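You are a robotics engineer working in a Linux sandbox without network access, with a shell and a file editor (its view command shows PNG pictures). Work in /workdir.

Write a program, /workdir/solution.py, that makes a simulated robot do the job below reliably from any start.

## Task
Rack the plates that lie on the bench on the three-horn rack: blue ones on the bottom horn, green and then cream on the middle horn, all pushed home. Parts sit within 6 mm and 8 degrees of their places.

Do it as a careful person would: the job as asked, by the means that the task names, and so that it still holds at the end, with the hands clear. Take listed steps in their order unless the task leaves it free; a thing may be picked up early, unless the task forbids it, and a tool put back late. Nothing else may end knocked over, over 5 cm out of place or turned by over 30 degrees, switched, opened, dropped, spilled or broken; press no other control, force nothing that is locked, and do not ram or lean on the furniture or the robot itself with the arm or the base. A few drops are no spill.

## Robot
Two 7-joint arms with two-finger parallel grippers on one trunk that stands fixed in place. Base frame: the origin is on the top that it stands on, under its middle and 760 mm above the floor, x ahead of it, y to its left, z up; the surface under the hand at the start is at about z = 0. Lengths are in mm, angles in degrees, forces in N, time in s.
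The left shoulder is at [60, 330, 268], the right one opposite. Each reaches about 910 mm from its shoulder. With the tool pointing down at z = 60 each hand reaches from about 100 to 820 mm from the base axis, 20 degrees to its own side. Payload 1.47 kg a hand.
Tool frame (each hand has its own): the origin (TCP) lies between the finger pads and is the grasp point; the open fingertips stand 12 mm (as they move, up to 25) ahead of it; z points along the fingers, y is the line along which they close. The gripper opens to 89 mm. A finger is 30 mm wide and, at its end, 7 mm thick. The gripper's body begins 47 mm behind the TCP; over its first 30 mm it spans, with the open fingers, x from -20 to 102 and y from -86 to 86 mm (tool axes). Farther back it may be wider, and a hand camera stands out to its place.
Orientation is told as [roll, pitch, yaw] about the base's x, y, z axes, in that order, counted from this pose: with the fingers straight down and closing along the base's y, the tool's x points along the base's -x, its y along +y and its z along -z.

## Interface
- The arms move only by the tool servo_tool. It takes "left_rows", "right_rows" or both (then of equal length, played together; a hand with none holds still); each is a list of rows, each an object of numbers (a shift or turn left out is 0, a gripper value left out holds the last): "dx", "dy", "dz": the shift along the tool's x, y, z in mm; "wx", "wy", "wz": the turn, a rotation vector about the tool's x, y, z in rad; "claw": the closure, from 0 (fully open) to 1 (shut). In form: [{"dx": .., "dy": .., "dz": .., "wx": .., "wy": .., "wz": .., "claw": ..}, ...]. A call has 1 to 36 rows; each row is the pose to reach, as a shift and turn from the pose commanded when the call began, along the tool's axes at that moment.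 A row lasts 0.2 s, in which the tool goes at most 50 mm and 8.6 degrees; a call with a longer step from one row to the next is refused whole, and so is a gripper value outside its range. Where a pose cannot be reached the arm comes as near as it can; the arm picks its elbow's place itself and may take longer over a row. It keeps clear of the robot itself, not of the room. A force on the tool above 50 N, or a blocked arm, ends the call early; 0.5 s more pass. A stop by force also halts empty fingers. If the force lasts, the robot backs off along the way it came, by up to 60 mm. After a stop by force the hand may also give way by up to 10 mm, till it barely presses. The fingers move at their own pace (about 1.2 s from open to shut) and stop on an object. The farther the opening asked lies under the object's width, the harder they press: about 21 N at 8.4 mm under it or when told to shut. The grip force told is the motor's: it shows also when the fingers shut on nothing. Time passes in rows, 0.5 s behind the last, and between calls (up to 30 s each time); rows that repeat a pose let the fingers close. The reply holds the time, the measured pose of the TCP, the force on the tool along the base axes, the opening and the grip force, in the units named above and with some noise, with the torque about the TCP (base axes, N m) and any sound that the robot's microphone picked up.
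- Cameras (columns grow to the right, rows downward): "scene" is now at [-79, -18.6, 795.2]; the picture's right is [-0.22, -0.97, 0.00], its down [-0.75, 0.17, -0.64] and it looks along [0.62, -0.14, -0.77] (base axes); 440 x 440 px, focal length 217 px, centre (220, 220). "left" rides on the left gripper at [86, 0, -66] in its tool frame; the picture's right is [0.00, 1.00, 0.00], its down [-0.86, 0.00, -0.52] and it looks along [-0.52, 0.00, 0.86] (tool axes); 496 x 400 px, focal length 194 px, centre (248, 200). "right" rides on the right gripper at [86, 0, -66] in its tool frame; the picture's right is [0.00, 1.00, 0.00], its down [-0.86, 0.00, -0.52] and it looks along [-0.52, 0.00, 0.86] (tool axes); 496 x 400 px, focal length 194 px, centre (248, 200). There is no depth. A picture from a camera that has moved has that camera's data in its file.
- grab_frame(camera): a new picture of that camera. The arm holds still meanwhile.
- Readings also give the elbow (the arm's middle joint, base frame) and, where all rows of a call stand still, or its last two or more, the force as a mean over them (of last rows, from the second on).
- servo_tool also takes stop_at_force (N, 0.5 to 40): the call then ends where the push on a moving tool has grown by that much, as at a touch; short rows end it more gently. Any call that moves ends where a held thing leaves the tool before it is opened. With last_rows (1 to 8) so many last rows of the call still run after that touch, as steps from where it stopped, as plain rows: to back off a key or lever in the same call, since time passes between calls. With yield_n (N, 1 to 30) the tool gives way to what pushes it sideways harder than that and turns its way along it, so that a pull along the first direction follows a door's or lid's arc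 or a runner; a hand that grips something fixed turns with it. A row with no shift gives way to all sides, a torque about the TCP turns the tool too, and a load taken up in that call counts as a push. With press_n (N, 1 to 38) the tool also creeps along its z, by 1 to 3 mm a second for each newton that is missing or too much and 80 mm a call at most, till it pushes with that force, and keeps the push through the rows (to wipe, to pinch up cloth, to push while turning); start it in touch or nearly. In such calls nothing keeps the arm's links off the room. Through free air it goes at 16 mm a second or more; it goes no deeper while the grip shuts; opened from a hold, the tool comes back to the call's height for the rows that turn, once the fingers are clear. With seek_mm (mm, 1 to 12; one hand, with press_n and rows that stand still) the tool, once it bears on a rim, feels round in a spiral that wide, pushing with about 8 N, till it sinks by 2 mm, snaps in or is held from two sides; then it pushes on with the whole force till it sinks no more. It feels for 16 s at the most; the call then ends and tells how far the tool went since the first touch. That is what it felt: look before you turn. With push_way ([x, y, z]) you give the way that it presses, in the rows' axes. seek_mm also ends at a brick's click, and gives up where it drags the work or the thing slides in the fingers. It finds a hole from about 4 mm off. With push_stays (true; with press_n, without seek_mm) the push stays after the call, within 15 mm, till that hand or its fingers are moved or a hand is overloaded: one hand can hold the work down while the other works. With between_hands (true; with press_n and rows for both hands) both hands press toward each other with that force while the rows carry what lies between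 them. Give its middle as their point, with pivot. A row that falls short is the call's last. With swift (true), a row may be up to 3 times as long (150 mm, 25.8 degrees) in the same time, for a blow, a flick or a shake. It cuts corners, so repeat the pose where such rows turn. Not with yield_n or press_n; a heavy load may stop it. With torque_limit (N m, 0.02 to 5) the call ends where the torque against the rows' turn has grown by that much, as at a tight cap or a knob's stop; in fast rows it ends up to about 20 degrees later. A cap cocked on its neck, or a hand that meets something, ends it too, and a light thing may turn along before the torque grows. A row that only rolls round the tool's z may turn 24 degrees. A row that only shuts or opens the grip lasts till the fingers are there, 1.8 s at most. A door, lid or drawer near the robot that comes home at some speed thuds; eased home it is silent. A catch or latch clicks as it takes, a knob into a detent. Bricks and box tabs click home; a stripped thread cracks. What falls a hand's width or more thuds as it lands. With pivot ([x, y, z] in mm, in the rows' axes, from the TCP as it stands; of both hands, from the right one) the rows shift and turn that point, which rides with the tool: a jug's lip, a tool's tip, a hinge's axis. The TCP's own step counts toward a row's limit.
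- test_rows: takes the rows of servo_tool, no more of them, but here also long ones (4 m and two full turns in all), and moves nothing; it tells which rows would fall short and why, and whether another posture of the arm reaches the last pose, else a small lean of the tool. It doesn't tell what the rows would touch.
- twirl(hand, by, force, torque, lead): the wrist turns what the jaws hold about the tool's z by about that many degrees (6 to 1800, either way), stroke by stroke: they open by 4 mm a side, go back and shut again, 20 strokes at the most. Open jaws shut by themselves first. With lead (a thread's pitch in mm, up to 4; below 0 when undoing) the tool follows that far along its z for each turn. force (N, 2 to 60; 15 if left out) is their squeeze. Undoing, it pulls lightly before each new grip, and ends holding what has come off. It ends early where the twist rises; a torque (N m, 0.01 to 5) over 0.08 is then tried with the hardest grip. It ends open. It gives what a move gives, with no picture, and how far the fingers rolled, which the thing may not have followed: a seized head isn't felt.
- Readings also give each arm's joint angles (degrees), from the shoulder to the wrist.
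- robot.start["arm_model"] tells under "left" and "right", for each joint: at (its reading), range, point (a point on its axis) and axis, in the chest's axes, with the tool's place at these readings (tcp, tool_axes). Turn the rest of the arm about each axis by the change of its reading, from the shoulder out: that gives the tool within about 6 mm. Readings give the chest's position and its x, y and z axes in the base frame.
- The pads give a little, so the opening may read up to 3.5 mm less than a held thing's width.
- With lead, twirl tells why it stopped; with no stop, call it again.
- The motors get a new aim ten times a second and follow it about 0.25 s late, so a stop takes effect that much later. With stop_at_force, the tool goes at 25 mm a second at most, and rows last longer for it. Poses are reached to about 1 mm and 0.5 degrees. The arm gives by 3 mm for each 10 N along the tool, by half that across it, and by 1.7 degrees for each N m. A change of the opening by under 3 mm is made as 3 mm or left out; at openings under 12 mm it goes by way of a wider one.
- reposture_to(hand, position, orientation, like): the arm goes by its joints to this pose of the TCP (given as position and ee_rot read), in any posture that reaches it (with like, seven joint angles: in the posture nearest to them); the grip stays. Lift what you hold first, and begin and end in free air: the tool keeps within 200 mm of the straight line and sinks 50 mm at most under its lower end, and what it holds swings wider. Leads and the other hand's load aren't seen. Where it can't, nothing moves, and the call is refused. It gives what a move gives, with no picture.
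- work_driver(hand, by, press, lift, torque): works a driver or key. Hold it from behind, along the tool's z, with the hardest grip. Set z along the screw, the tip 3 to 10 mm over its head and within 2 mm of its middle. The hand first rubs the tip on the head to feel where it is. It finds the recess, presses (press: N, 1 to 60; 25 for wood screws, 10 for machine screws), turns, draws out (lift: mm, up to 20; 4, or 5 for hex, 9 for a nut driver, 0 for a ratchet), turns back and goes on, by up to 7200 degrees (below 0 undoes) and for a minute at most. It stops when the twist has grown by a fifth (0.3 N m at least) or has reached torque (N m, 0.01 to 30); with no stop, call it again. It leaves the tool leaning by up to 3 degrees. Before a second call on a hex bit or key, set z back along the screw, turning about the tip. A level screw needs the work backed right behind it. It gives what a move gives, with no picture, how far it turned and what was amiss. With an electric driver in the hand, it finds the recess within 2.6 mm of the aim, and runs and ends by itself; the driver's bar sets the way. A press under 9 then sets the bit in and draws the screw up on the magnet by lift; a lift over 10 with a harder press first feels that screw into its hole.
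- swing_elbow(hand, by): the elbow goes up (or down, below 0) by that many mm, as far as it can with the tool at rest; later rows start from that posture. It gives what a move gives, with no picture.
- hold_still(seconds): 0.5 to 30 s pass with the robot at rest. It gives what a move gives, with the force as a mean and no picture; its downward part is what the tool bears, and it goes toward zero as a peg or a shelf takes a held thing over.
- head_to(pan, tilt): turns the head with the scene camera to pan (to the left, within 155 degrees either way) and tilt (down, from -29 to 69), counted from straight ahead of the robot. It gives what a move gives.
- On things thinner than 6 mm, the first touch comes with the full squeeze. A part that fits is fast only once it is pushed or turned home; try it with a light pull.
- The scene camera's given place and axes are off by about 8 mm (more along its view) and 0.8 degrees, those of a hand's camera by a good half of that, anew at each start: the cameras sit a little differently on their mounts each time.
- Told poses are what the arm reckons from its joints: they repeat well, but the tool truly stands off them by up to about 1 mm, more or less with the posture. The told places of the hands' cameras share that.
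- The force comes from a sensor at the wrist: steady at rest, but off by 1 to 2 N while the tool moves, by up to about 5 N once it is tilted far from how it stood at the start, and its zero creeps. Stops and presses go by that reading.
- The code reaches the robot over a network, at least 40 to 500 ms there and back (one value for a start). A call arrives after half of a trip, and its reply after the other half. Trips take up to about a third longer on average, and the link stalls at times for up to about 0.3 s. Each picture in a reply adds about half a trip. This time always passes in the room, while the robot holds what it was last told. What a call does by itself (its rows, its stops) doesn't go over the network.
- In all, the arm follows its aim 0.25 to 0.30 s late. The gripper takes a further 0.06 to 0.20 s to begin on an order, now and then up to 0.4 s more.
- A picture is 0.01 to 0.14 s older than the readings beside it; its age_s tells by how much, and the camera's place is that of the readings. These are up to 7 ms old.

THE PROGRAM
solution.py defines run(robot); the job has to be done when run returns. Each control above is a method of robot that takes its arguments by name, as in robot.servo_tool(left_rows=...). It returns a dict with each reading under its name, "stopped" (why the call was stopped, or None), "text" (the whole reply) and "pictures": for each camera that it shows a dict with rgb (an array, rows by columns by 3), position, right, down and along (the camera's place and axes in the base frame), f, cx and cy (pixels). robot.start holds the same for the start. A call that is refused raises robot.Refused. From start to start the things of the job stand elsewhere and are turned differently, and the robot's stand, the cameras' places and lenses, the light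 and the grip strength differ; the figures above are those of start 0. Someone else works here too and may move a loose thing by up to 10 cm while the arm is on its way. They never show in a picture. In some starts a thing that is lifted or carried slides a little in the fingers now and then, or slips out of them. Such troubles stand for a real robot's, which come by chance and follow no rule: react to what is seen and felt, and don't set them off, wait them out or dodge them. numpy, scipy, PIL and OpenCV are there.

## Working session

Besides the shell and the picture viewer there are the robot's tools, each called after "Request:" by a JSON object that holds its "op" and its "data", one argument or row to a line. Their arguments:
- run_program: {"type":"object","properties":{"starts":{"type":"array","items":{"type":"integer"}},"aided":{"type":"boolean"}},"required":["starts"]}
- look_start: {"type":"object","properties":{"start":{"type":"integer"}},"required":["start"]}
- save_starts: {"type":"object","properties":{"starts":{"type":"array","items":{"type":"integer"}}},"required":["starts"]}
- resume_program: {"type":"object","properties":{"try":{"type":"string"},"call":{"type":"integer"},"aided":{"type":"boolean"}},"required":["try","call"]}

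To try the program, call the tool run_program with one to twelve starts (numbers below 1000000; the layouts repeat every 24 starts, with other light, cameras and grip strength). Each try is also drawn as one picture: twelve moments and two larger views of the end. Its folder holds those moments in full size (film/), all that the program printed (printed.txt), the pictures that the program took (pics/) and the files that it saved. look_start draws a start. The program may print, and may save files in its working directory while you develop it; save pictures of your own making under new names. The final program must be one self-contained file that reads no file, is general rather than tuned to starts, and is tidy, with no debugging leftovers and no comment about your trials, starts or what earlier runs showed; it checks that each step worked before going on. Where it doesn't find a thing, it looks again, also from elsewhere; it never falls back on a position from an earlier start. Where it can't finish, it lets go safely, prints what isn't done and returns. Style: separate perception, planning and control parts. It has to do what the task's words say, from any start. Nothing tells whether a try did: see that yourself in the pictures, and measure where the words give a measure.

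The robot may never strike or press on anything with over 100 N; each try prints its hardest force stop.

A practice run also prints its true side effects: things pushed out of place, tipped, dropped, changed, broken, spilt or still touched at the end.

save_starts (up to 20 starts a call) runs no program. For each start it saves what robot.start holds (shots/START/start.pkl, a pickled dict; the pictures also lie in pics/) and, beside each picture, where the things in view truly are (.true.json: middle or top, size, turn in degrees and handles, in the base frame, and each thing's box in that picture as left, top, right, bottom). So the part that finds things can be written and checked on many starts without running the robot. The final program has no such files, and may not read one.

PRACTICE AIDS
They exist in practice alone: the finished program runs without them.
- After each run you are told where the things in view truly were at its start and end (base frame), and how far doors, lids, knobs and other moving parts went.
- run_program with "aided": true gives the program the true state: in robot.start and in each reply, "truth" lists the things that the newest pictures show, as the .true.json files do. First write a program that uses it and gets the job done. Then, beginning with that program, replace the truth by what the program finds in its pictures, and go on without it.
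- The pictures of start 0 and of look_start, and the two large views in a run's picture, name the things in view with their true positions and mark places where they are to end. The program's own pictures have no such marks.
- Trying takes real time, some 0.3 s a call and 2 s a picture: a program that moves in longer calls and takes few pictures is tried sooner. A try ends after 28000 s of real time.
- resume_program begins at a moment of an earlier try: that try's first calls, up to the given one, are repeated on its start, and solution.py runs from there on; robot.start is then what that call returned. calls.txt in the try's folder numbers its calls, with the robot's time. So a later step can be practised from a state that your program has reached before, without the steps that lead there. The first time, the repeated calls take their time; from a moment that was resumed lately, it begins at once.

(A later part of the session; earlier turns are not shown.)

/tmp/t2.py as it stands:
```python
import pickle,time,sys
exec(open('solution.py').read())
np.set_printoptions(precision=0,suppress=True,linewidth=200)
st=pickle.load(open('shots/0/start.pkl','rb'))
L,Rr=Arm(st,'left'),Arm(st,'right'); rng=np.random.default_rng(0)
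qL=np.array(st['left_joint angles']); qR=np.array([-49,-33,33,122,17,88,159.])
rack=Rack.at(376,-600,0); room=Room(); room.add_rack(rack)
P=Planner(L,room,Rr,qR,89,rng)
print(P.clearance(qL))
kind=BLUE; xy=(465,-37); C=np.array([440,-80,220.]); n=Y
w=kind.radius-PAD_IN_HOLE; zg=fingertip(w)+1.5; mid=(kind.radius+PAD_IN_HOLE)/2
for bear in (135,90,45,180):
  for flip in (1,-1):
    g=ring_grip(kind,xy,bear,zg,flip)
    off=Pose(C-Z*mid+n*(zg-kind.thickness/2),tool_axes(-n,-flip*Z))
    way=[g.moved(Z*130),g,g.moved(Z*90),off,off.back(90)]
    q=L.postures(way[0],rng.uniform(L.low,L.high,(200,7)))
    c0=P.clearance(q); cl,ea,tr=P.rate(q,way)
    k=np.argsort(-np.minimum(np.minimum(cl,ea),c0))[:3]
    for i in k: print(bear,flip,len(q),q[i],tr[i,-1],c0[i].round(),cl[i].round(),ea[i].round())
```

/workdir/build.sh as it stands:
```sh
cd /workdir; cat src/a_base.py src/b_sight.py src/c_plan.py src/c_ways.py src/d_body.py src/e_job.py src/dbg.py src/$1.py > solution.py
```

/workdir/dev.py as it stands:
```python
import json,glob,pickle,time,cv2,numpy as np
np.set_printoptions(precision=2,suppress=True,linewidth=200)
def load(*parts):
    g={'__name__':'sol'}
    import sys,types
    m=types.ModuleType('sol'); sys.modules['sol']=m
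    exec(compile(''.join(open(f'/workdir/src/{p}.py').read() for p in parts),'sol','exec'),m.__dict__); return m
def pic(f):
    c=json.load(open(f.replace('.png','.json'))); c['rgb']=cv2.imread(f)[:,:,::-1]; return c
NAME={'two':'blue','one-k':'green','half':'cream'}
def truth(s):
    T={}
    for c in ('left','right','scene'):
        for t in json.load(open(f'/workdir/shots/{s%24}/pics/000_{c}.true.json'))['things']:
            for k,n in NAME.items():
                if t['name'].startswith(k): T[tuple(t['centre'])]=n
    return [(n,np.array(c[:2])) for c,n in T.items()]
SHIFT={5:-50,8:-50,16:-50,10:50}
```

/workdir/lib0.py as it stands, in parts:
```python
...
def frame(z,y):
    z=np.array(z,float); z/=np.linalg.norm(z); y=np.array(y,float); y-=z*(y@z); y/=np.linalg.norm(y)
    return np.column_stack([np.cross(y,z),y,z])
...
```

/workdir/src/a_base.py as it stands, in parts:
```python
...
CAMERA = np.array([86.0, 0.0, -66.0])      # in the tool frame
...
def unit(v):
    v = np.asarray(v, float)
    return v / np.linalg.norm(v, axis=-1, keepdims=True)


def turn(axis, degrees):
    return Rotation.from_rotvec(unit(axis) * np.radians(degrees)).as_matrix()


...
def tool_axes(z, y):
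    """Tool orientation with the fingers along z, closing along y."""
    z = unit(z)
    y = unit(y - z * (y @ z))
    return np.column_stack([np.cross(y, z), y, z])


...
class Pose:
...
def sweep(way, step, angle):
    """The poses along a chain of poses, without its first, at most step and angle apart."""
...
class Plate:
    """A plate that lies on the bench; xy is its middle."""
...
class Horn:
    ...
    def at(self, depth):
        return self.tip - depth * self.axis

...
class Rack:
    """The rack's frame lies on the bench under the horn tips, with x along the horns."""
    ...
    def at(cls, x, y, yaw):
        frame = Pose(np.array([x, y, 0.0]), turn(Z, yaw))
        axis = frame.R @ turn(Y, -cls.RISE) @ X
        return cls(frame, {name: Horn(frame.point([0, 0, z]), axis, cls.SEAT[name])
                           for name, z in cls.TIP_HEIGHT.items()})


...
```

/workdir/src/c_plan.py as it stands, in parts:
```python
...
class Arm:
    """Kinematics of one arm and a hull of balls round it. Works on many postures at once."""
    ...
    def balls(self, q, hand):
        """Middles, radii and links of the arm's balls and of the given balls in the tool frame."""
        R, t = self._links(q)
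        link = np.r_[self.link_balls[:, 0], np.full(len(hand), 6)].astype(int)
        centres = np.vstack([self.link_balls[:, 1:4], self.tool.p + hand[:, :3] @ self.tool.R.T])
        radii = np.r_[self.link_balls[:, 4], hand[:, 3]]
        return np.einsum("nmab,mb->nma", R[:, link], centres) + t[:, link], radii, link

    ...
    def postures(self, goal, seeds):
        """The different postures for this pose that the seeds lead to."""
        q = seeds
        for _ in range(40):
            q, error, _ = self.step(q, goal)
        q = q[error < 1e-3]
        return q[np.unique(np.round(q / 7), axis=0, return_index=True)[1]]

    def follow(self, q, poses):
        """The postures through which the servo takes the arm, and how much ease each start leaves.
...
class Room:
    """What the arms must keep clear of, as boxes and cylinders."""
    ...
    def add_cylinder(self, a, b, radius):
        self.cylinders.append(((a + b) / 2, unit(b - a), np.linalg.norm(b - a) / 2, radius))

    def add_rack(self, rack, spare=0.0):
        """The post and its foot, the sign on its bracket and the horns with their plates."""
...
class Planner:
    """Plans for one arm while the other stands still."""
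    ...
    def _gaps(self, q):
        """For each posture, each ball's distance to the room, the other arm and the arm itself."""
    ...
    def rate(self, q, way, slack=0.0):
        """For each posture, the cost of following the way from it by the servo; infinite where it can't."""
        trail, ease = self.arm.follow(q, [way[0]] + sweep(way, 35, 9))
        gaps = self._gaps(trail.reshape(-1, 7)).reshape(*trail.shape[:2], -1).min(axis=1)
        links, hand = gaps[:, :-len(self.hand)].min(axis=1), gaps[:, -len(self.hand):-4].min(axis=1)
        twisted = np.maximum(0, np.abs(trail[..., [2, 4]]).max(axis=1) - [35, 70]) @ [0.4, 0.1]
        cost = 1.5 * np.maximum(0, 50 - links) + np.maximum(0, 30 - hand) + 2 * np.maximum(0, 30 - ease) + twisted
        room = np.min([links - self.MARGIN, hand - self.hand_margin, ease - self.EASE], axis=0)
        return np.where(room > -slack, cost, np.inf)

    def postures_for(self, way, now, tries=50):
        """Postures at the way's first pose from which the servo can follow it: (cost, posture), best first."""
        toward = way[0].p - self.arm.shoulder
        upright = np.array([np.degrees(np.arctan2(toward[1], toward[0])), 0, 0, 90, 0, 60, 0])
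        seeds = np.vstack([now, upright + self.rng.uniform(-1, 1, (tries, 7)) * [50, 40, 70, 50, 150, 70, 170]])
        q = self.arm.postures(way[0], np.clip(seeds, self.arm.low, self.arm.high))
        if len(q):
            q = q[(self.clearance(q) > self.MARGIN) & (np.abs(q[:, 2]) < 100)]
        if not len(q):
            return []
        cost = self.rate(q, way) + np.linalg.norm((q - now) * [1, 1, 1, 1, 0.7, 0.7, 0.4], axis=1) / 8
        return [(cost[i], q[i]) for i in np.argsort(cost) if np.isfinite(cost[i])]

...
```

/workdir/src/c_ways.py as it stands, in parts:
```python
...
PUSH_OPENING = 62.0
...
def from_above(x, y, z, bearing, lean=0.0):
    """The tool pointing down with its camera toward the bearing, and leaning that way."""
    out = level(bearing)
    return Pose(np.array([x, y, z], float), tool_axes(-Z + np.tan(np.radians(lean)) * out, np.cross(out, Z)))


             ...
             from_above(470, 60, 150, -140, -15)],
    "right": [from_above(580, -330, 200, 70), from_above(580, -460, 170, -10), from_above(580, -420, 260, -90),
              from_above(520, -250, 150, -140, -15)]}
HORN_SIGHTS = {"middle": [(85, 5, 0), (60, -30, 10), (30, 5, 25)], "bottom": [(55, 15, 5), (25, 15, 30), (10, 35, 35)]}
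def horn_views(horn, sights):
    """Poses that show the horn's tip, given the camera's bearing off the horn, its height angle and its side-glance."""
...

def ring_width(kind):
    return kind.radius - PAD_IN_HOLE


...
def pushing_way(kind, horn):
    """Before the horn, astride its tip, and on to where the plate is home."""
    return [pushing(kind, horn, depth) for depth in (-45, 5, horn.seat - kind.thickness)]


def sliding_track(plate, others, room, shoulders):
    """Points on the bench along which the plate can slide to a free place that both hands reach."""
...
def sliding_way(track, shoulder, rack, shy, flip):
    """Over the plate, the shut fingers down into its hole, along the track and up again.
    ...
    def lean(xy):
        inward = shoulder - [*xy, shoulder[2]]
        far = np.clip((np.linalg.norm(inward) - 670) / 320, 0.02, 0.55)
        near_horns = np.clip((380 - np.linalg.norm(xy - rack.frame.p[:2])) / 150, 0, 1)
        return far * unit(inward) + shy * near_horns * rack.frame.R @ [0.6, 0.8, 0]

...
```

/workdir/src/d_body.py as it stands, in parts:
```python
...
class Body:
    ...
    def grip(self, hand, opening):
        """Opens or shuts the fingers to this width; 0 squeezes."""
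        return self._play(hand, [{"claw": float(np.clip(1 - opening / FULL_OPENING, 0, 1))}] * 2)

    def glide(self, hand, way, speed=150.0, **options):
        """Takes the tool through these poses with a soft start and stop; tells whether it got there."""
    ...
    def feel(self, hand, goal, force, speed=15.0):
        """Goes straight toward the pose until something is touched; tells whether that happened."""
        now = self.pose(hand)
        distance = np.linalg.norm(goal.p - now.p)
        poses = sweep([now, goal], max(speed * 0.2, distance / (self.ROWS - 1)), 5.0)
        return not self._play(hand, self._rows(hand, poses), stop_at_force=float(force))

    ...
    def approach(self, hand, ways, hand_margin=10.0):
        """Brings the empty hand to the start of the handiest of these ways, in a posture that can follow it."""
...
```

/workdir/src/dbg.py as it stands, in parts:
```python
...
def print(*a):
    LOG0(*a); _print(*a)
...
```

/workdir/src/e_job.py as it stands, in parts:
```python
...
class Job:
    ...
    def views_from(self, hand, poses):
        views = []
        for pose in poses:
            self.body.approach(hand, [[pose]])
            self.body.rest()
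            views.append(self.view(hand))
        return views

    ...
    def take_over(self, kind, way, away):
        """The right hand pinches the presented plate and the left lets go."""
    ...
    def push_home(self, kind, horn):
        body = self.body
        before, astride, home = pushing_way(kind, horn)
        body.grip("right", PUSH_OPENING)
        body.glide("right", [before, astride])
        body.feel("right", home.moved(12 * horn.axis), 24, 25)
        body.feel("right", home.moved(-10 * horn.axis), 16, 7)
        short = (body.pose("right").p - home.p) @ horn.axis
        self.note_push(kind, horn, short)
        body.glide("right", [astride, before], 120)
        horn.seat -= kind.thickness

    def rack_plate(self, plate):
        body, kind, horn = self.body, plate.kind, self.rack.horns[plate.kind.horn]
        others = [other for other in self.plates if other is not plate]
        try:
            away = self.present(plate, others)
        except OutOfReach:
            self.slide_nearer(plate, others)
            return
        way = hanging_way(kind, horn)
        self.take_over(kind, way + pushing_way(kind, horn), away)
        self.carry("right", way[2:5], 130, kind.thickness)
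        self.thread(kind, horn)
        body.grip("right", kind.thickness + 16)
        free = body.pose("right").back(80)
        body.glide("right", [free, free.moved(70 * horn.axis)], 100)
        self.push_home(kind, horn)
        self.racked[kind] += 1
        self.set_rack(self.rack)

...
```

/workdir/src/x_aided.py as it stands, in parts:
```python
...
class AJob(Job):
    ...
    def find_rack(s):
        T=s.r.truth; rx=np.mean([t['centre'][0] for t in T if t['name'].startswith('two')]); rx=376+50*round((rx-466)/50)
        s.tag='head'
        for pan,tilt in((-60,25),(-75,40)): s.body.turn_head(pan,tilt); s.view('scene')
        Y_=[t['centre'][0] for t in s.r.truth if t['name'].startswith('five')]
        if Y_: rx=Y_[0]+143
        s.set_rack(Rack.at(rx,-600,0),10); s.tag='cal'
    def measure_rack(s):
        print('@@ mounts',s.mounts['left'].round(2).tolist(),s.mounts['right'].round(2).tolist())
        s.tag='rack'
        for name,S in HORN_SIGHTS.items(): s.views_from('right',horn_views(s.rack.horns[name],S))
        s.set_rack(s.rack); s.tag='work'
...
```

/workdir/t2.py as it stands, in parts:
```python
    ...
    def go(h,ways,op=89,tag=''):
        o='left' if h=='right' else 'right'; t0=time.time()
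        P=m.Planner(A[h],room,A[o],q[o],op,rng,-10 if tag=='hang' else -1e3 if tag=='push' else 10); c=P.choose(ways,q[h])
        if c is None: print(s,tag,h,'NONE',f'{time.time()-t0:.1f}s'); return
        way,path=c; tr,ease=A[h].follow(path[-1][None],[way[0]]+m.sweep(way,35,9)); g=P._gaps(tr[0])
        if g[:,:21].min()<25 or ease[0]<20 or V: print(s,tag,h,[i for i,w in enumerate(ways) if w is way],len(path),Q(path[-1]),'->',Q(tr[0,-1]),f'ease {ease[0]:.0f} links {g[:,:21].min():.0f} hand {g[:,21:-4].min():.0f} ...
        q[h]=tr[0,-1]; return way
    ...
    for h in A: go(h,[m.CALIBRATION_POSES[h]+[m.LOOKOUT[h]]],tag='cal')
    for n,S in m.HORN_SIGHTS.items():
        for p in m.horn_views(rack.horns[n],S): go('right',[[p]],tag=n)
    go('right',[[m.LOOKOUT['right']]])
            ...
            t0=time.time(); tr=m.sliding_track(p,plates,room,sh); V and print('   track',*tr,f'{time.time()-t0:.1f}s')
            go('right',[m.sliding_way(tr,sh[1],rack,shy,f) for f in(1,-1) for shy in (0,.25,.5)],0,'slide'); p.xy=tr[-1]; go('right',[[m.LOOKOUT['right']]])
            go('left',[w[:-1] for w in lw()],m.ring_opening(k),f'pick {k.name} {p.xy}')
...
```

```bash
cd /workdir && sed -i 's/cost = 1.5 \* np.maximum(0, 50 - links) + np.maximum(0, 30 - hand)/cost = 0.06 * np.maximum(0, 55 - links) ** 2 + np.maximum(0, 30 - hand)/' src/c_plan.py && cat > t5.py <<'E'
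from dev import *
m=load('a_base','b_sight','c_plan','c_ways')
Q=lambda q:np.round(q).astype(int).tolist()
st=pickle.load(open('shots/0/start.pkl','rb')); A={h:m.Arm(st,h) for h in('left','right')}
ql=np.array([33, -13, -16, 102, -7, 78, 18.]); sh=np.array([A[h].shoulder for h in A])
for x,xy in ((376,(676,-754)),(426,(755,-765)),(376,(485,-720)),(326,(420,-720))):
    rack=m.Rack.at(x,-600,0); room=m.Room(); rack.horns['bottom'].seat-=57; rack.horns['middle'].seat-=90; room.add_rack(rack)
    P=m.Planner(A['right'],room,A['left'],ql,0,np.random.default_rng(0),10)
    tr=m.sliding_track(m.Plate(m.CREAM,np.array(xy,float)),[],room,sh); print(x,*tr)
    for f in (1,-1):
      for shy in (0,.25,.45):
        w=m.sliding_way(tr,sh[1],rack,shy,f)
        seeds=np.array([-30,20,0,90,0,60,0])+P.rng.uniform(-1,1,(300,7))*[90,40,90,50,140,60,170]
        q=A['right'].postures(w[0],seeds); q=q[(np.abs(q[:,2])<100)]
        if not len(q): print('none'); continue
        t,e=A['right'].follow(q,[w[0]]+m.sweep(w,35,9)); G=P._gaps(t.reshape(-1,7)).reshape(len(q),-1,32); g=G.min(1)
        i=np.min([g[:,:21].min(1),e,g[:,21:-4].min(1)+4],0).argmax()
        print('  ',f,shy,f'{Q(q[i])} {g[i,:21].min():.0f}({g[i,:21].argmin()} at {G[i,:,:21].min(1).argmin()}/{G.shape[1]}) h{g[i,21:-4].min():.0f}({g[i,21:-4].argmin()}) e{e[i]:.0f}')
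E
python3 t5.py
```

```text
376 [ 676. -754.] [ 616 -600] [ 460 -190]
   1 0 [4, 60, -64, 70, 58, 66, 67] 15(7 at 4/29) h33(6) e35
   1 0.25 [2, 60, -61, 66, 51, 65, 89] 15(7 at 4/29) h33(6) e34
   1 0.45 [2, 62, -59, 62, 46, 65, 105] 18(7 at 4/29) h32(6) e34
   -1 0 [-3, 58, -60, 70, 55, 65, -117] 8(7 at 4/29) h33(5) e35
   -1 0.25 [2, 58, -63, 74, 53, 63, -99] 18(5 at 4/29) h30(2) e34
   -1 0.45 [4, 56, -60, 76, 46, 59, -83] 17(7 at 4/29) h13(2) e34
426 [ 755. -765.] [ 560 -360] [ 460 -190]
   1 0 [9, 63, -64, 76, 70, 49, 60] 1(5 at 4/29) h19(6) e27
   1 0.25 [9, 63, -63, 75, 68, 48, 64] -0(5 at 26/29) h19(6) e27
   1 0.45 [9, 62, -60, 75, 64, 46, 68] -1(8 at 4/29) h19(6) e26
   -1 0 [4, 63, -64, 76, 73, 51, -126] 0(5 at 4/29) h19(5) e27
   -1 0.25 [3, 60, -59, 77, 66, 47, -122] -2(8 at 4/29) h19(5) e26
   -1 0.45 [4, 59, -58, 77, 64, 46, -119] -3(8 at 4/29) h8(2) e26
376 [ 485. -720.] [ 504 -640] [ 460 -190]
   1 0 [16, 56, -80, 95, 57, 78, 60] -15(5 at 23/26) h31(2) e45
   1 0.25 [-7, 33, -33, 92, 3, 59, 175] -41(5 at 25/26) h33(6) e-1
   1 0.45 [-2, 36, -32, 90, -10, 61, -170] 3(9 at 4/26) h20(6) e5
   -1 0 [-1, 35, -55, 98, 32, 63, -113] -34(14 at 2/26) h43(5) e-1
   -1 0.25 [29, 50, -79, 106, 39, 64, -29] 12(16 at 0/26) h33(5) e46
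   -1 0.45 [21, 33, -54, 107, -1, 55, 5] 30(15 at 2/26) h20(5) e38
326 [ 420. -720.] [ 448 -640] [ 460 -190]
   1 0 [-14, 67, -78, 66, -115, -89, -121] -0(7 at 4/26) h33(2) e6
   1 0.25 [-5, 23, -37, 107, -1, 53, 174] -40(5 at 25/26) h33(2) e-1
   1 0.45 [-5, 77, -85, 52, -128, -84, -22] 15(5 at 4/26) h20(6) e11
   -1 0 [-21, 69, -81, 66, -112, -90, 52] -3(7 at 0/26) h43(5) e5
   -1 0.25 [36, 47, -86, 119, 39, 59, -35] 3(16 at 0/26) h33(5) e44
   -1 0.45 [41, 41, -78, 121, 17, 51, -11] 48(16 at 1/26) h20(5) e25
```

```bash
cd /workdir && python3 - <<'E'
p='src/c_ways.py'; s=open(p).read()
s=s.replace("near_horns = np.clip((380 - np.linalg.norm(xy - rack.frame.p[:2])) / 150, 0, 1)","near_horns = np.clip((380 - (xy - rack.frame.p[:2]) @ rack.frame.R[:2, 1]) / 150, 0, 1)")
open(p,'w').write(s)
s=open('t5.py').read()
s=s.replace("    for f in (1,-1):","    for f,tr in ((1,tr),(-1,tr),(1,[tr[0],tr[0]+200*m.unit(tr[1]-tr[0])]),(-1,[tr[0],tr[0]+200*m.unit(tr[1]-tr[0])])):").replace("(0,.25,.45)","(.25,.45)")
open('t5.py','w').write(s)
E
python3 t5.py
```

```text
376 [ 676. -754.] [ 616 -600] [ 460 -190]
   1 0.25 [1, 65, -59, 55, 39, 66, 131] 13(5 at 4/29) h28(6) e11
   1 0.45 [-4, 69, -46, 41, 14, 70, 163] 14(5 at 4/29) h17(6) e-1
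   -1 0.25 [7, 53, -55, 78, 32, 54, -54] 14(7 at 4/29) h28(5) e18
   -1 0.45 [10, 55, -50, 75, 12, 55, -20] 14(5 at 4/29) h17(5) e28
   1 0.25 [-1, 63, -53, 56, 32, 64, 133] 16(7 at 4/14) h28(6) e28
   1 0.45 [-4, 69, -46, 41, 14, 70, 163] 13(5 at 4/14) h17(6) e12
   -1 0.25 [8, 54, -57, 78, 33, 55, -55] 18(7 at 4/14) h28(5) e32
   -1 0.45 [9, 54, -49, 75, 11, 54, -19] 14(7 at 4/14) h17(5) e28
426 [ 755. -765.] [ 560 -360] [ 460 -190]
   1 0.25 [7, 63, -53, 66, 36, 43, 114] 0(5 at 4/29) h16(6) e18
   1 0.45 [2, 67, -44, 53, 6, 49, 153] -6(5 at 4/29) h6(6) e-1
   -1 0.25 [10, 58, -56, 80, 41, 37, -75] -2(5 at 4/29) h16(5) e22
   -1 0.45 [10, 56, -47, 79, 6, 36, -30] -6(5 at 4/29) h6(5) e12
   1 0.25 [7, 63, -53, 66, 35, 43, 115] -0(8 at 4/14) h16(6) e22
   1 0.45 [2, 67, -44, 53, 7, 49, 153] -6(5 at 4/14) h6(6) e11
   -1 0.25 [9, 56, -53, 81, 38, 36, -74] 0(8 at 4/14) h16(5) e22
   -1 0.45 [10, 56, -46, 79, 5, 36, -29] -5(5 at 4/14) h6(5) e12
376 [ 485. -720.] [ 504 -640] [ 460 -190]
   1 0.25 [-5, 34, -36, 92, 5, 59, 174] -42(5 at 25/26) h33(6) e-1
   1 0.45 [0, 37, -34, 90, -8, 61, -171] 9(9 at 4/26) h20(6) e4
   -1 0.25 [29, 52, -81, 106, 42, 65, -31] 13(16 at 0/26) h33(5) e46
   -1 0.45 [25, 37, -60, 107, 6, 55, 1] 36(15 at 2/26) h20(5) e26
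   1 0.25 [19, 75, -92, 87, 63, 84, 144] 20(5 at 4/14) h33(6) e21
   1 0.45 [-156, -83, 85, 86, 60, 83, 153] 19(1 at 4/14) h20(6) e11
   -1 0.25 [30, 71, -93, 104, 60, 79, -41] 23(16 at 0/14) h33(5) e38
   -1 0.45 [26, 38, -62, 106, 8, 56, -1] 38(15 at 2/14) h20(5) e50
326 [ 420. -720.] [ 448 -640] [ 460 -190]
   1 0.25 [-2, 24, -40, 107, 0, 53, 173] -42(5 at 25/26) h33(2) e-1
   1 0.45 [-2, 25, -31, 106, -18, 55, -167] 10(9 at 4/26) h20(6) e8
   -1 0.25 [36, 50, -88, 119, 42, 61, -38] 6(16 at 0/26) h33(5) e46
   -1 0.45 [42, 45, -80, 120, 21, 52, -14] 52(16 at 1/26) h20(5) e35
   1 0.25 [24, 80, -99, 101, 69, 86, 134] 38(5 at 4/14) h33(2) e27
   1 0.45 [-9, 67, -58, 49, -155, -78, -10] 21(7 at 0/14) h20(6) e17
   -1 0.25 [34, 76, -99, 116, 64, 81, -50] 23(16 at 0/14) h33(5) e35
   -1 0.45 [34, 28, -70, 121, -1, 49, 2] 28(15 at 2/14) h20(5) e45
```

```bash
cd /workdir && cat > t6.py <<'E'
from dev import *
m=load('a_base','b_sight','c_plan','c_ways')
Q=lambda q:np.round(q).astype(int).tolist()
st=pickle.load(open('shots/0/start.pkl','rb')); A={h:m.Arm(st,h) for h in('left','right')}
ql=np.array([33, -13, -16, 102, -7, 78, 18.]); sh=np.array([A[h].shoulder for h in A])
x,xy=426,(755,-765)
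rack=m.Rack.at(x,-600,0); room=m.Room(); rack.horns['bottom'].seat-=57; rack.horns['middle'].seat-=90; room.add_rack(rack)
P=m.Planner(A['right'],room,A['left'],ql,0,np.random.default_rng(0),10)
w=m.sliding_way([np.array(xy,float),np.array([600,-500.])],sh[1],rack,0,1)
print(w[1].p,w[1].R[:,2])
seeds=np.array([-30,20,0,90,0,60,0])+P.rng.uniform(-1,1,(900,7))*[90,60,120,50,170,60,170]
q=A['right'].postures(w[1],seeds); q=q[(np.abs(q[:,2])<170)&(q[:,3]>30)&(q[:,1]>0)&(q[:,5]>0)]
q=q[np.unique(np.round(q[:,2]/15),return_index=True)[1]]
c,r,l=A['right'].balls(q,P.hand); g=P._gaps(q)[:,:21]
for i in range(len(q)): print(Q(q[i]),g[i].min().round(),g[i].argmin(),c[i,g[i].argmin()].round(),'elbow',c[i,5].round(),'wrist',c[i,17].round())
E
python3 t6.py
```

```text
[ 745.07 -758.79   27.87] [ 0.4  -0.25 -0.88]
[-12, 112, -131, 50, 142, 76, 74] -47.0 4 [ 299. -399.  184.] elbow [ 324. -435.  178.] wrist [ 612. -637.  213.]
[-8, 107, -117, 49, 130, 71, 70] -41.0 4 [ 308. -389.  203.] elbow [ 333. -423.  192.] wrist [ 616. -635.  214.]
[-6, 101, -102, 48, 117, 66, 67] -27.0 5 [ 340. -415.  210.] elbow [ 340. -415.  210.] wrist [ 619. -633.  215.]
[-6, 94, -87, 47, 102, 59, 65] -14.0 5 [ 344. -411.  229.] elbow [ 344. -411.  229.] wrist [ 622. -631.  216.]
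[-7, 87, -71, 47, 87, 52, 65] -7.0 5 [ 346. -411.  250.] elbow [ 346. -411.  250.] wrist [ 622. -631.  216.]
[-11, 80, -53, 48, 68, 44, 67] -7.0 8 [ 374. -482.  356.] elbow [ 345. -417.  274.] wrist [ 620. -632.  216.]
[-11, 80, -50, 48, 65, 44, 67] -12.0 8 [ 372. -487.  357.] elbow [ 345. -418.  277.] wrist [ 620. -632.  215.]
[-20, 72, -26, 50, 36, 35, 75] -58.0 8 [ 344. -533.  357.] elbow [ 335. -438.  305.] wrist [ 611. -638.  213.]
[-26, 70, -11, 52, 16, 31, 83] -76.0 8 [ 324. -561.  348.] elbow [ 325. -457.  318.] wrist [ 603. -645.  211.]
[-34, 69, 3, 52, -5, 31, 92] -75.0 8 [ 305. -586.  332.] elbow [ 313. -478.  323.] wrist [ 595. -654.  210.]
[-41, 71, 17, 51, -25, 33, 101] -64.0 7 [ 250. -571.  295.] elbow [ 301. -498.  321.] wrist [ 588. -664.  210.]
[-46, 73, 30, 50, -41, 36, 107] -73.0 7 [ 241. -579.  270.] elbow [ 290. -513.  315.] wrist [ 584. -671.  210.]
[-53, 80, 51, 48, -66, 44, 113] -75.0 7 [ 237. -578.  227.] elbow [ 276. -533.  298.] wrist [ 581. -678.  211.]
[-53, 80, 53, 48, -68, 44, 113] -75.0 7 [ 237. -578.  224.] elbow [ 275. -534.  297.] wrist [ 581. -679.  211.]
[-57, 87, 71, 47, -86, 52, 115] -80.0 9 [ 303. -654.  198.] elbow [ 266. -545.  279.] wrist [ 580. -681.  211.]
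[-58, 97, 94, 47, -109, 62, 114] -94.0 9 [ 316. -629.  147.] elbow [ 258. -552.  250.] wrist [ 581. -679.  211.]
[-58, 100, 101, 48, -116, 65, 113] -93.0 8 [ 293. -572.  139.] elbow [ 256. -552.  240.] wrist [ 581. -678.  211.]
[-56, 106, 115, 49, -129, 71, 110] -90.0 8 [ 307. -548.  124.] elbow [ 256. -549.  220.] wrist [ 583. -675.  211.]
[-53, 112, 129, 50, -140, 75, 107] -81.0 11 [ 326. -616.  162.] elbow [ 258. -542.  202.] wrist [ 584. -670.  210.]
```

```bash
cd /workdir && cat > t5.py <<'E'
from dev import *
m=load('a_base','b_sight','c_plan','c_ways')
Q=lambda q:np.round(q).astype(int).tolist()
st=pickle.load(open('shots/0/start.pkl','rb')); A={h:m.Arm(st,h) for h in('left','right')}
ql=np.array([33, -13, -16, 102, -7, 78, 18.]); sh=np.array([A[h].shoulder for h in A])
for s in range(24):
    x=376+SHIFT.get(s,0); T=[xy for n,xy in truth(s) if xy[1]<-640 and xy[0]>x+220]
    if not T: print(s,'not seen'); continue
    xy=T[0]
    rack=m.Rack.at(x,-600,0); room=m.Room(); rack.horns['bottom'].seat-=57; rack.horns['middle'].seat-=90; room.add_rack(rack)
    P=m.Planner(A['right'],room,A['left'],ql,0,np.random.default_rng(0),10)
    tr=[xy,np.array([580,-480.]),np.array([520,-190.])]; line=f'{s} {xy} '
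    for f in (1,-1):
      for shy in (0,.25):
        w=m.sliding_way(tr,sh[1],rack,shy,f)
        seeds=np.array([0,50,-50,70,40,60,0])+P.rng.uniform(-1,1,(100,7))*[50,40,50,30,100,60,170]
        q=A['right'].postures(w[0],seeds); q=q[(np.abs(q[:,2])<100)]
        if not len(q): continue
        t,e=A['right'].follow(q,[w[0]]+m.sweep(w,35,9)); G=P._gaps(t.reshape(-1,7)).reshape(len(q),-1,32); g=G.min(1)
        i=np.min([g[:,:21].min(1),e,g[:,21:-4].min(1)+4],0).argmax()
        line+=f'| {g[i,:21].min():.0f}({g[i,:21].argmin()}) h{g[i,21:-4].min():.0f} e{e[i]:.0f} '
    print(line)
E
python3 t5.py
```

```text
0 [ 676. -754.] | 16(5) h33 e35 | 14(5) h28 e14 | 10(7) h33 e35 | 15(5) h28 e32 
1 [ 678. -740.] | 20(5) h34 e35 | 14(5) h29 e13 | 17(7) h34 e35 | 18(7) h29 e32 
2 [ 667. -709.] | 31(5) h38 e37 | 6(5) h32 e8 | 32(7) h38 e37 | 32(5) h32 e33 
3 [ 684. -719.] | 22(5) h35 e36 | 16(5) h30 e11 | 26(5) h35 e36 | 24(7) h30 e32 
4 [ 681. -728.] | 22(5) h35 e36 | 14(5) h29 e12 | 22(7) h35 e36 | 24(7) h29 e32 
5 [ 638. -740.] | 40(5) h31 e36 | 9(4) h32 e10 | 38(7) h39 e36 | 37(5) h32 e35 
6 [ 708. -723.] | 19(5) h32 e34 | 9(5) h27 e18 | 17(7) h32 e34 | 19(5) h27 e30 
7 [ 687. -747.] | 16(5) h33 e35 | 12(5) h27 e16 | 13(7) h33 e35 | 15(5) h27 e31 
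8 [ 649. -743.] | 37(5) h35 e37 | 15(5) h31 e14 | 35(7) h38 e37 | 36(5) h31 e34 
9 [ 675. -741.] | 21(5) h35 e36 | 15(5) h29 e12 | 16(7) h35 e35 | 19(5) h29 e32 
10 [ 745. -736.] | 11(8) h25 e31 | 10(8) h21 e22 | 11(5) h25 e31 | 9(5) h21 e25 
11 [ 651. -737.] | 24(7) h36 e37 | 9(5) h31 e8 | 19(7) h38 e37 | 26(7) h31 e34 
12 [ 657. -703.] | 35(5) h40 e35 | 8(5) h32 e2 | 34(7) h40 e35 | 35(5) h32 e33 
13 [ 679. -739.] | 20(5) h34 e35 | 14(5) h29 e13 | 17(7) h34 e35 | 19(7) h29 e32 
14 [ 682. -756.] | 14(7) h32 e35 | 12(5) h27 e16 | 9(7) h32 e35 | 15(5) h27 e32 
15 [ 669. -749.] | 18(5) h35 e36 | 16(5) h29 e11 | 13(7) h35 e35 | 18(5) h29 e33 
16 [ 639. -755.] | 36(7) h31 e37 | 15(5) h31 e13 | 33(7) h38 e37 | 36(5) h31 e35 
17 [ 675. -750.] | 17(7) h34 e35 | 13(5) h28 e14 | 15(7) h34 e35 | 16(5) h28 e32 
18 [ 700. -717.] | 22(7) h33 e35 | 12(5) h29 e15 | 21(5) h33 e35 | 23(5) h29 e30 
19 [ 684. -710.] | 28(7) h36 e36 | 10(5) h30 e13 | 27(5) h36 e36 | 29(7) h30 e32 
20 [ 719. -741.] | 10(5) h28 e33 | 9(5) h24 e16 | 8(5) h28 e33 | 11(5) h24 e28 
21 [ 699. -718.] | 21(7) h34 e35 | 12(5) h29 e15 | 21(5) h34 e35 | 23(5) h29 e31 
22 [ 682. -751.] | 16(7) h33 e35 | 13(5) h28 e15 | 11(7) h33 e35 | 16(5) h28 e32 
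23 [ 656. -740.] | 22(7) h37 e36 | 12(5) h31 e9 | 19(7) h37 e36 | 27(5) h31 e34 
```

```bash
cd /workdir && cat > t5.py <<'E'
from dev import *
m=load('a_base','b_sight','c_plan','c_ways')
Q=lambda q:np.round(q).astype(int).tolist()
st=pickle.load(open('shots/0/start.pkl','rb')); A={h:m.Arm(st,h) for h in('left','right')}
ql=np.array([33, -13, -16, 102, -7, 78, 18.]); sh=np.array([A[h].shoulder for h in A])
for x,xy in ((426,(745,-736)),(376,(719,-741)),(376,(682,-756))):
  for loaded in (0,1):
    rack=m.Rack.at(x,-600,0); room=m.Room(); rack.horns['bottom'].seat-=57*loaded; rack.horns['middle'].seat-=97*loaded; room.add_rack(rack)
    P=m.Planner(A['right'],room,A['left'],ql,0,np.random.default_rng(0),10)
    inward=m.unit(np.r_[sh[1][:2]-xy,0]); print(x,xy,loaded)
    for lean in (0,10,20,30,38):
        line=f'  lean {lean}:'
        for d in (20,0,-25,-50):
            u=m.turn(m.Z,d)@inward; z=-np.sin(np.radians(lean))*u-np.cos(np.radians(lean))*m.Z
            R=m.tool_axes(z,u); w=m.Pose(np.r_[xy,6]+8*inward-25*z,R)
            seeds=np.array([0,50,-50,70,40,60,0])+P.rng.uniform(-1,1,(200,7))*[50,40,60,30,100,60,170]
            q=A['right'].postures(w,seeds); q=q[(np.abs(q[:,2])<100)]
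            if not len(q): line+=' | none'; continue
            g=P._gaps(q); i=g[:,:21].min(1).argmax()
            line+=f' | {d} {Q(q[i,:4])} {g[i,:21].min():.0f}({g[i,:21].argmin()}) h{g[i,21:-4].min():.0f}'
        print(line)
E
python3 t5.py
```

```text
426 (745, -736) 0
  lean 0: | none | none | none | none
  lean 10: | none | none | none | none
  lean 20: | 20 [-12, 80, -57, 46] 12(5) h29 | 0 [-9, 77, -52, 51] 17(5) h29 | -25 [-10, 77, -45, 46] 15(7) h29 | none
  lean 30: | 20 [-7, 72, -49, 63] 27(7) h17 | 0 [-3, 70, -45, 67] 40(5) h17 | -25 [-3, 70, -41, 65] 39(5) h17 | -50 [-10, 76, -35, 45] 14(5) h17
  lean 38: | 20 [-4, 71, -49, 71] 36(15) h6 | 0 [0, 70, -43, 73] 43(5) h6 | -25 [-1, 68, -37, 74] 49(7) h6 | -50 [-6, 73, -34, 55] 25(5) h6
426 (745, -736) 1
  lean 0: | none | none | none | none
  lean 10: | none | none | none | none
  lean 20: | 20 [-10, 83, -66, 46] 4(5) h29 | 0 [-7, 79, -58, 50] 9(5) h29 | -25 [-8, 80, -54, 45] 6(5) h29 | none
  lean 30: | 20 [-3, 77, -59, 63] 16(5) h17 | 0 [-1, 73, -51, 67] 29(5) h17 | -25 [-1, 73, -46, 64] 29(8) h17 | -50 [-7, 79, -45, 44] 4(5) h17
  lean 38: | 20 [-1, 74, -54, 71] 25(8) h6 | 0 [2, 71, -47, 73] 35(5) h6 | -25 [1, 70, -42, 73] 36(8) h6 | -50 [-4, 75, -41, 55] 16(5) h6
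376 (719, -741) 0
  lean 0: | none | none | none | none
  lean 10: | none | 0 [-25, 89, -74, 15] 13(5) h39 | none | none
  lean 20: | 20 [-10, 72, -48, 58] 25(5) h29 | 0 [-8, 69, -43, 62] 34(9) h29 | -25 [-9, 69, -39, 59] 33(5) h29 | -50 [-15, 74, -31, 43] 9(5) h29
  lean 30: | 20 [-5, 68, -48, 71] 42(5) h17 | 0 [-2, 66, -43, 74] 50(5) h17 | -25 [-3, 65, -38, 74] 52(5) h17 | -50 [-9, 68, -32, 59] 35(5) h17
  lean 38: | 20 [-3, 66, -46, 77] 44(9) h6 | 0 [-2, 64, -38, 79] 57(9) h6 | -25 [-1, 64, -37, 81] 57(5) h6 | -50 [-4, 68, -35, 66] 38(5) h6
376 (719, -741) 1
  lean 0: | none | none | none | none
  lean 10: | none | 0 [-19, 92, -96, 26] -2(5) h39 | none | none
  lean 20: | 20 [-7, 75, -56, 58] 11(7) h29 | 0 [-4, 74, -54, 61] 18(5) h29 | -25 [-5, 73, -48, 58] 17(7) h29 | -50 [-11, 78, -46, 42] -7(5) h29
  lean 30: | 20 [-3, 71, -53, 71] 31(5) h17 | 0 [-1, 67, -46, 74] 35(7) h17 | -25 [0, 68, -44, 73] 40(5) h17 | -50 [-4, 72, -42, 58] 19(5) h17
  lean 38: | 20 [0, 70, -54, 78] 34(5) h6 | 0 [1, 67, -44, 79] 46(7) h6 | -25 [2, 67, -40, 80] 47(5) h6 | -50 [-2, 70, -40, 66] 30(5) h6
376 (682, -756) 0
  lean 0: | none | none | none | none
  lean 10: | 20 [-14, 75, -53, 50] 11(5) h39 | 0 [-13, 73, -50, 52] 17(5) h39 | -25 [-13, 73, -47, 50] 15(5) h39 | -50 [-17, 76, -44, 39] 1(5) h39
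  lean 20: | 20 [-6, 70, -53, 68] 37(5) h29 | 0 [-4, 67, -49, 71] 47(5) h29 | -25 [-4, 67, -45, 69] 48(5) h29 | -50 [-8, 70, -43, 59] 31(5) h29
  lean 30: | 20 [-2, 67, -52, 79] 47(9) h17 | 0 [0, 65, -47, 82] 59(5) h17 | -25 [0, 64, -43, 81] 61(5) h17 | -50 [-5, 65, -38, 70] 50(9) h17
  lean 38: | 20 [1, 67, -54, 85] 50(5) h6 | 0 [1, 63, -43, 85] 64(9) h6 | -25 [1, 63, -39, 88] 66(9) h6 | -50 [-3, 64, -37, 75] 57(9) h6
376 (682, -756) 1
  lean 0: | none | none | none | none
  lean 10: | 20 [-11, 80, -66, 49] -8(5) h39 | 0 [-10, 78, -61, 51] 1(5) h39 | -25 [-10, 78, -59, 49] -1(5) h39 | -50 [-14, 81, -61, 38] -15(5) h39
  lean 20: | 20 [-4, 73, -60, 68] 23(5) h29 | 0 [-2, 70, -53, 71] 33(7) h29 | -25 [-1, 70, -52, 69] 34(5) h29 | -50 [-5, 73, -50, 58] 19(5) h29
  lean 30: | 20 [-1, 69, -56, 79] 40(8) h17 | 0 [2, 66, -50, 81] 49(8) h17 | -25 [2, 66, -46, 80] 52(7) h17 | -50 [-1, 69, -45, 69] 37(7) h17
  lean 38: | 20 [1, 67, -54, 85] 42(8) h6 | 0 [4, 66, -48, 85] 54(5) h6 | -25 [4, 65, -42, 87] 57(7) h6 | -50 [3, 68, -45, 75] 41(5) h6
```

```bash
cd /workdir && python3 - <<'E'
p='src/c_ways.py'; s=open(p).read()
s=s.replace("near_horns = np.clip((380 - (xy - rack.frame.p[:2]) @ rack.frame.R[:2, 1]) / 150, 0, 1)","near_horns = np.clip((380 - np.linalg.norm(xy - rack.frame.p[:2])) / 150, 0, 1)")
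s=s.replace("far = np.clip((np.linalg.norm(inward) - 670) / 320, 0.02, 0.55)","far = np.clip((np.linalg.norm(inward) - 610) / 320, 0.02, 0.5)")
open(p,'w').write(s)
s=open('t2.py').read()
s=s.replace("(0,.25,.5)","(0,.25,.45)").replace("g[:,:21].min()<25 or ease[0]<20","g[:,:21].min()<20 or ease[0]<17")
open('t2.py','w').write(s)
E
(python3 t2.py 0 1 2 3 4 5 6 7 8 9 10 11 > /tmp/o1 2>&1 &  python3 t2.py 12 13 14 15 16 17 18 19 20 21 22 23 > /tmp/o2 2>&1; wait); cat /tmp/o1 /tmp/o2 | cut -c1-170
```

```text
1 push right [0] 3 [-10, 10, -1, 125, -56, 72, 32] -> [-11, 10, 0, 125, -56, 72, 32] ease 34 links 20 hand -26 cost 131 0.1s
4 push right [0] 3 [-10, 10, -1, 125, -56, 72, 32] -> [-11, 10, 0, 125, -56, 72, 32] ease 33 links 20 hand -26 cost 130 0.1s
5 bottom right NONE 6.6s
5 hang right [0] 2 [27, -44, 23, 144, -22, 48, -122] -> [-31, -37, 16, 151, -40, 55, -85] ease 16 links 34 hand 3 cost 81 0.2s
6 push right [0] 3 [-10, 10, -1, 125, -56, 72, 32] -> [-11, 10, 0, 125, -56, 72, 32] ease 33 links 20 hand -26 cost 131 0.1s
7 push right [0] 3 [-10, 10, -1, 125, -56, 72, 32] -> [-11, 10, 0, 125, -56, 72, 32] ease 33 links 20 hand -26 cost 131 0.1s
8 bottom right NONE 5.7s
8 push right [0] 3 [-21, 1, 9, 135, -58, 70, 33] -> [-23, 1, 10, 135, -58, 70, 33] ease 19 links 20 hand -37 cost 162 0.2s
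11 push right [0] 3 [-10, 10, -1, 125, -56, 72, 32] -> [-11, 10, 0, 125, -56, 72, 32] ease 34 links 20 hand -26 cost 131 0.1s
11 slide right [2] 3 [15, 51, -56, 87, 34, 45, 115] -> [108, 17, -90, 136, 24, 45, 159] ease 16 links 48 hand 25 cost 59 0.5s
12 push right [0] 3 [-10, 10, -1, 125, -56, 72, 32] -> [-11, 10, 0, 125, -56, 72, 32] ease 34 links 20 hand -26 cost 131 0.2s
13 push right [0] 3 [-10, 10, -1, 125, -56, 72, 32] -> [-11, 10, 0, 125, -56, 72, 32] ease 34 links 20 hand -26 cost 130 0.2s
14 push right [0] 3 [-10, 10, -1, 125, -56, 72, 32] -> [-11, 10, 0, 125, -56, 72, 32] ease 34 links 20 hand -26 cost 131 0.1s
16 bottom right NONE 6.5s
16 hang right [0] 2 [27, -44, 23, 144, -22, 48, -122] -> [-31, -37, 16, 151, -40, 55, -85] ease 16 links 34 hand 3 cost 81 0.2s
17 push right [0] 3 [-10, 10, -1, 125, -56, 72, 32] -> [-11, 10, 0, 125, -56, 72, 32] ease 34 links 20 hand -26 cost 131 0.2s
19 push right [0] 3 [-10, 10, -1, 125, -56, 72, 32] -> [-11, 10, 0, 125, -56, 72, 32] ease 34 links 20 hand -26 cost 131 0.1s
20 push right [0] 3 [-9, 10, -2, 125, -56, 72, 32] -> [-10, 10, -1, 125, -56, 72, 32] ease 34 links 20 hand -26 cost 130 0.1s
21 push right [0] 3 [-10, 10, -1, 125, -56, 72, 32] -> [-11, 10, 0, 125, -56, 72, 32] ease 33 links 20 hand -26 cost 131 0.1s
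22 push right [0] 3 [5, 10, -17, 125, -54, 70, 30] -> [5, 10, -17, 125, -54, 70, 30] ease 28 links 19 hand -37 cost 148 0.2s
22 push right [0] 3 [-9, 10, -2, 125, -56, 72, 32] -> [-10, 10, -1, 125, -56, 72, 32] ease 31 links 20 hand -27 cost 130 0.1s
22 push right [0] 3 [-10, 10, -1, 125, -56, 72, 32] -> [-10, 10, -1, 125, -56, 72, 32] ease 34 links 20 hand -26 cost 131 0.1s
22 slide right NONE 0.3s
23 push right [0] 3 [-9, 10, -2, 125, -56, 72, 32] -> [-10, 10, -1, 125, -56, 72, 32] ease 31 links 20 hand -27 cost 130 0.1s
23 push right [0] 3 [-10, 10, -1, 125, -56, 72, 32] -> [-10, 10, -1, 125, -56, 72, 32] ease 33 links 20 hand -26 cost 131 0.2s
```

```bash
cd /workdir && python3 t2.py v 22 | grep -B2 -A1 NONE | cut -c1-150; cat > t5.py <<'E'
from dev import *
m=load('a_base','b_sight','c_plan','c_ways')
Q=lambda q:np.round(q).astype(int).tolist()
st=pickle.load(open('shots/0/start.pkl','rb')); A={h:m.Arm(st,h) for h in('left','right')}
ql=np.array([33, -13, -16, 102, -7, 78, 18.]); qr=np.array([-50, -9, 31, 98, 9, 78, -19.])
def sight(horn,bearing,height,glance,dist):
    out = m.turn(m.Z, bearing) @ m.turn(horn.left, -height) @ m.unit(horn.axis * [1, 1, 0])
    aim = m.turn(m.Z, glance) @ -out
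    R = m.tool_axes(aim, np.cross(m.Z, aim)) @ m.turn(m.Y, 14)
    return m.Pose(horn.at(15) + dist * out - R @ m.CAMERA, R)
def ev(p,room):
    P=m.Planner(A['right'],room,A['left'],ql,89,np.random.default_rng(0),10); r=P.postures_for([p],qr,100)
    if not r: return 'none'
    q=r[0][1]; g=P._gaps(q[None])[0]; return f'{Q(q)} {g[:21].min():.0f}({g[:21].argmin()}) h{g[21:].min():.0f}'
rooms=[]
for x in (326,376,426):
    rack=m.Rack.at(x,-600,0); room=m.Room(); room.add_rack(rack); rooms.append((rack,room))
for n,S in [('top',(60,-15,10,280)),('top',(50,-20,15,260)),('top',(65,-25,15,260)),('top',(45,-10,25,240)),('middle',(85,5,0,215)),('middle',(60,-30,10,215)),('middle',(30,5,25,215)),('bottom',(55,15,5,215)),('bottom',(25,15,30,215)),('bottom',(20,20,35,200))]:
    print(n,S,' | '.join(ev(sight(rack.horns[n],*S),room) for rack,room in rooms))
f=m.from_above
for a in [(580, -330, 200, 70),(580, -460, 170, -10),(580, -420, 260, -90),(520, -250, 150, -140, -15),(600,-380,170,-10),(600,-340,260,-90),(600,-280,200,70)]:
    print(a,' | '.join(ev(f(*a),room) for rack,room in rooms))
E
python3 t5.py
```

```text
22  right [0] 2 [-40, -8, 23, 98, 7, 78, -18] -> [-40, -8, 23, 98, 7, 78, -18] ease 51 links 56 hand 153 cost 0 0.0s
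   track [ 682. -751.] [ 560 -440] [ 460 -190] 1.7s
22 slide right NONE 0.2s
22  right [0] 2 [-40, -8, 23, 98, 7, 78, -18] -> [-40, -8, 23, 98, 7, 78, -18] ease 51 links 56 hand 153 cost 0 0.0s
top (60, -15, 10, 280) [-9, 3, 33, 90, -91, 135, -88] 77(7) h88 | [-1, 13, 27, 78, -97, 135, -91] 86(7) h86 | [13, 24, 8, 63, -98, 131, -95] 114(7) h99
top (50, -20, 15, 260) [-15, 8, 34, 90, -97, 135, -87] 66(7) h86 | [1, 18, 17, 77, -100, 133, -91] 82(7) h92 | [21, 30, -14, 59, -91, 124, -96] 122(7) h118
top (65, -25, 15, 260) [-12, -14, 32, 115, -88, 119, -81] 84(0) h130 | [-11, -3, 32, 106, -93, 122, -81] 98(7) h122 | [-8, 8, 31, 95, -99, 125, -83] 91(8) h116
top (45, -10, 25, 240) [-17, 7, 33, 79, -92, 125, -93] 60(7) h113 | [3, 17, 11, 65, -94, 123, -97] 77(8) h115 | [17, 34, -17, 42, -83, 116, -105] 113(8) h115
middle (85, 5, 0, 215) [-32, -47, 33, 135, -48, 84, -89] 71(0) h101 | [-31, -34, 34, 127, -53, 88, -82] 89(0) h101 | [-26, -20, 33, 118, -59, 94, -77] 125(0) h101
middle (60, -30, 10, 215) [-14, 7, 31, 128, -77, 130, -45] 64(7) h88 | [-14, 16, 32, 118, -82, 133, -48] 61(7) h88 | [-5, 23, 21, 107, -86, 132, -52] 77(7) h88
middle (30, 5, 25, 215) [9, 11, -12, 87, -62, 117, -70] 56(8) h96 | [1, 22, -4, 72, -64, 119, -74] 55(8) h96 | [3, 36, -6, 52, -65, 121, -81] 66(9) h96
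bottom (55, 15, 5, 215) [-31, -1, 32, 127, -49, 94, -44] 55(9) h45 | [-2, 8, 3, 117, -49, 96, -45] 52(9) h45 | [-3, 17, 4, 105, -50, 98, -47] 53(9) h45
bottom (25, 15, 30, 215) [15, 16, -27, 110, -47, 88, -52] 58(8) h98 | [7, 24, -18, 97, -46, 92, -54] 58(8) h98 | [3, 34, -14, 82, -46, 95, -57] 61(9) h98
bottom (20, 20, 35, 200) [26, 14, -45, 112, -44, 81, -57] 50(9) h88 | [19, 23, -38, 101, -39, 82, -61] 60(9) h88 | [10, 31, -28, 87, -38, 87, -63] 55(9) h88
(580, -330, 200, 70) [-1, 11, 1, 108, 0, 61, -70] 53(7) h166 | [-1, 11, 1, 108, 0, 61, -70] 50(9) h147 | [9, 11, -10, 108, 2, 61, -72] 58(9) h98
(580, -460, 170, -10) [14, 18, -31, 107, 11, 58, -11] 55(8) h136 | [18, 19, -35, 107, 13, 58, -13] 47(9) h136 | [25, 21, -44, 106, 17, 59, -16] 59(9) h136
(580, -420, 260, -90) [20, 12, -33, 99, 7, 71, 75] 52(9) h205 | [28, 13, -42, 99, 9, 71, 74] 55(9) h160 | [28, 13, -42, 99, 9, 71, 74] 55(9) h115
(520, -250, 150, -140, -15) [-27, -2, 35, 137, 17, 33, 135] 68(7) h116 | [-27, -2, 35, 137, 17, 33, 135] 78(8) h67 | [-27, -2, 35, 137, 17, 33, 135] 75(20) h19
(600, -380, 170, -10) [2, 17, -8, 105, 3, 58, 3] 55(7) h136 | [9, 17, -16, 105, 6, 58, 1] 57(9) h136 | [11, 18, -18, 105, 6, 58, 0] 54(9) h136
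(600, -340, 260, -90) [2, 13, -4, 96, 1, 71, 88] 54(8) h212 | [6, 13, -8, 96, 2, 71, 88] 54(9) h178 | [8, 13, -10, 96, 2, 71, 87] 55(9) h133
(600, -280, 200, 70) [-8, 16, 14, 103, -4, 62, -62] 56(7) h166 | [-8, 16, 14, 103, -4, 62, -62] 55(7) h166 | [-8, 16, 14, 103, -4, 62, -62] 58(9) h135
```

```bash
cd /workdir && python3 - <<'E'
p='src/c_ways.py'; s=open(p).read()
a=s.index('    "right": [from_above(580, -330'); b=s.index('def ring_width')
s=s[:a]+'''    "right": [from_above(600, -280, 200, 70), from_above(600, -400, 170, -10), from_above(600, -360, 260, -90),
              from_above(560, -200, 150, -140, -15)]}


def sighting(horn, bearing, height, glance, distance=215.0):
    """A pose that shows the horn's tip, given the camera's bearing off the horn, its height angle and side-glance."""
    out = turn(Z, bearing) @ turn(horn.left, -height) @ unit(horn.axis * [1, 1, 0])
    aim = turn(Z, glance) @ -out
    R = tool_axes(aim, np.cross(Z, aim)) @ turn(Y, 14)
    return Pose(horn.at(15) + distance * out - R @ CAMERA, R)


def rack_sightings(rack):
    """Poses that show the rack: the first its yellow plates, the others the two lower horns."""
    top, middle, bottom = (rack.horns[name] for name in ("top", "middle", "bottom"))
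    return [sighting(top, 55, -15, 15, 270), sighting(middle, 85, 5, 0), sighting(middle, 60, -30, 10),
            sighting(middle, 30, 5, 25), sighting(bottom, 25, 15, 30), sighting(bottom, 55, 15, 5)]


'''+s[b:]
open(p,'w').write(s)
p='src/c_plan.py'; s=open(p).read()
s=s.replace("tries=50","tries=80")
open(p,'w').write(s)
p='t2.py'; s=open(p).read()
s=s.replace("""    for n,S in m.HORN_SIGHTS.items():
        for p in m.horn_views(rack.horns[n],S): go('right',[[p]],tag=n)""","""    for p in m.rack_sightings(rack): go('right',[[p]],tag='sight')""")
open(p,'w').write(s)
p='src/e_job.py'; s=open(p).read()
s=s.replace('''        before, astride, home = pushing_way(kind, horn)
        body.grip("right", PUSH_OPENING)
        body.glide("right", [before, astride])''','''        body.grip("right", PUSH_OPENING)
        body.room.add_cylinder(horn.at(15), horn.at(horn.seat), kind.radius)
        before, astride, home = body.approach("right", [pushing_way(kind, horn)], hand_margin=-np.inf)
        body.glide("right", [before])
        body.feel("right", astride, 10, 25)''')
s=s.replace("self.take_over(kind, way + pushing_way(kind, horn), away)","self.take_over(kind, way, away)")
open(p,'w').write(s)
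p='src/x_aided.py'; s=open(p).read()
s=s.replace("for name,S in HORN_SIGHTS.items(): s.views_from('right',horn_views(s.rack.horns[name],S))","s.views_from('right',rack_sightings(s.rack))")
s=s.replace("((-60,25),(-75,40))","((-110,25),(-60,25))")
open(p,'w').write(s)
E
sh build.sh x_aided && python3 -c "import solution" && rm -f calls.log
```

```text
(no output)
```

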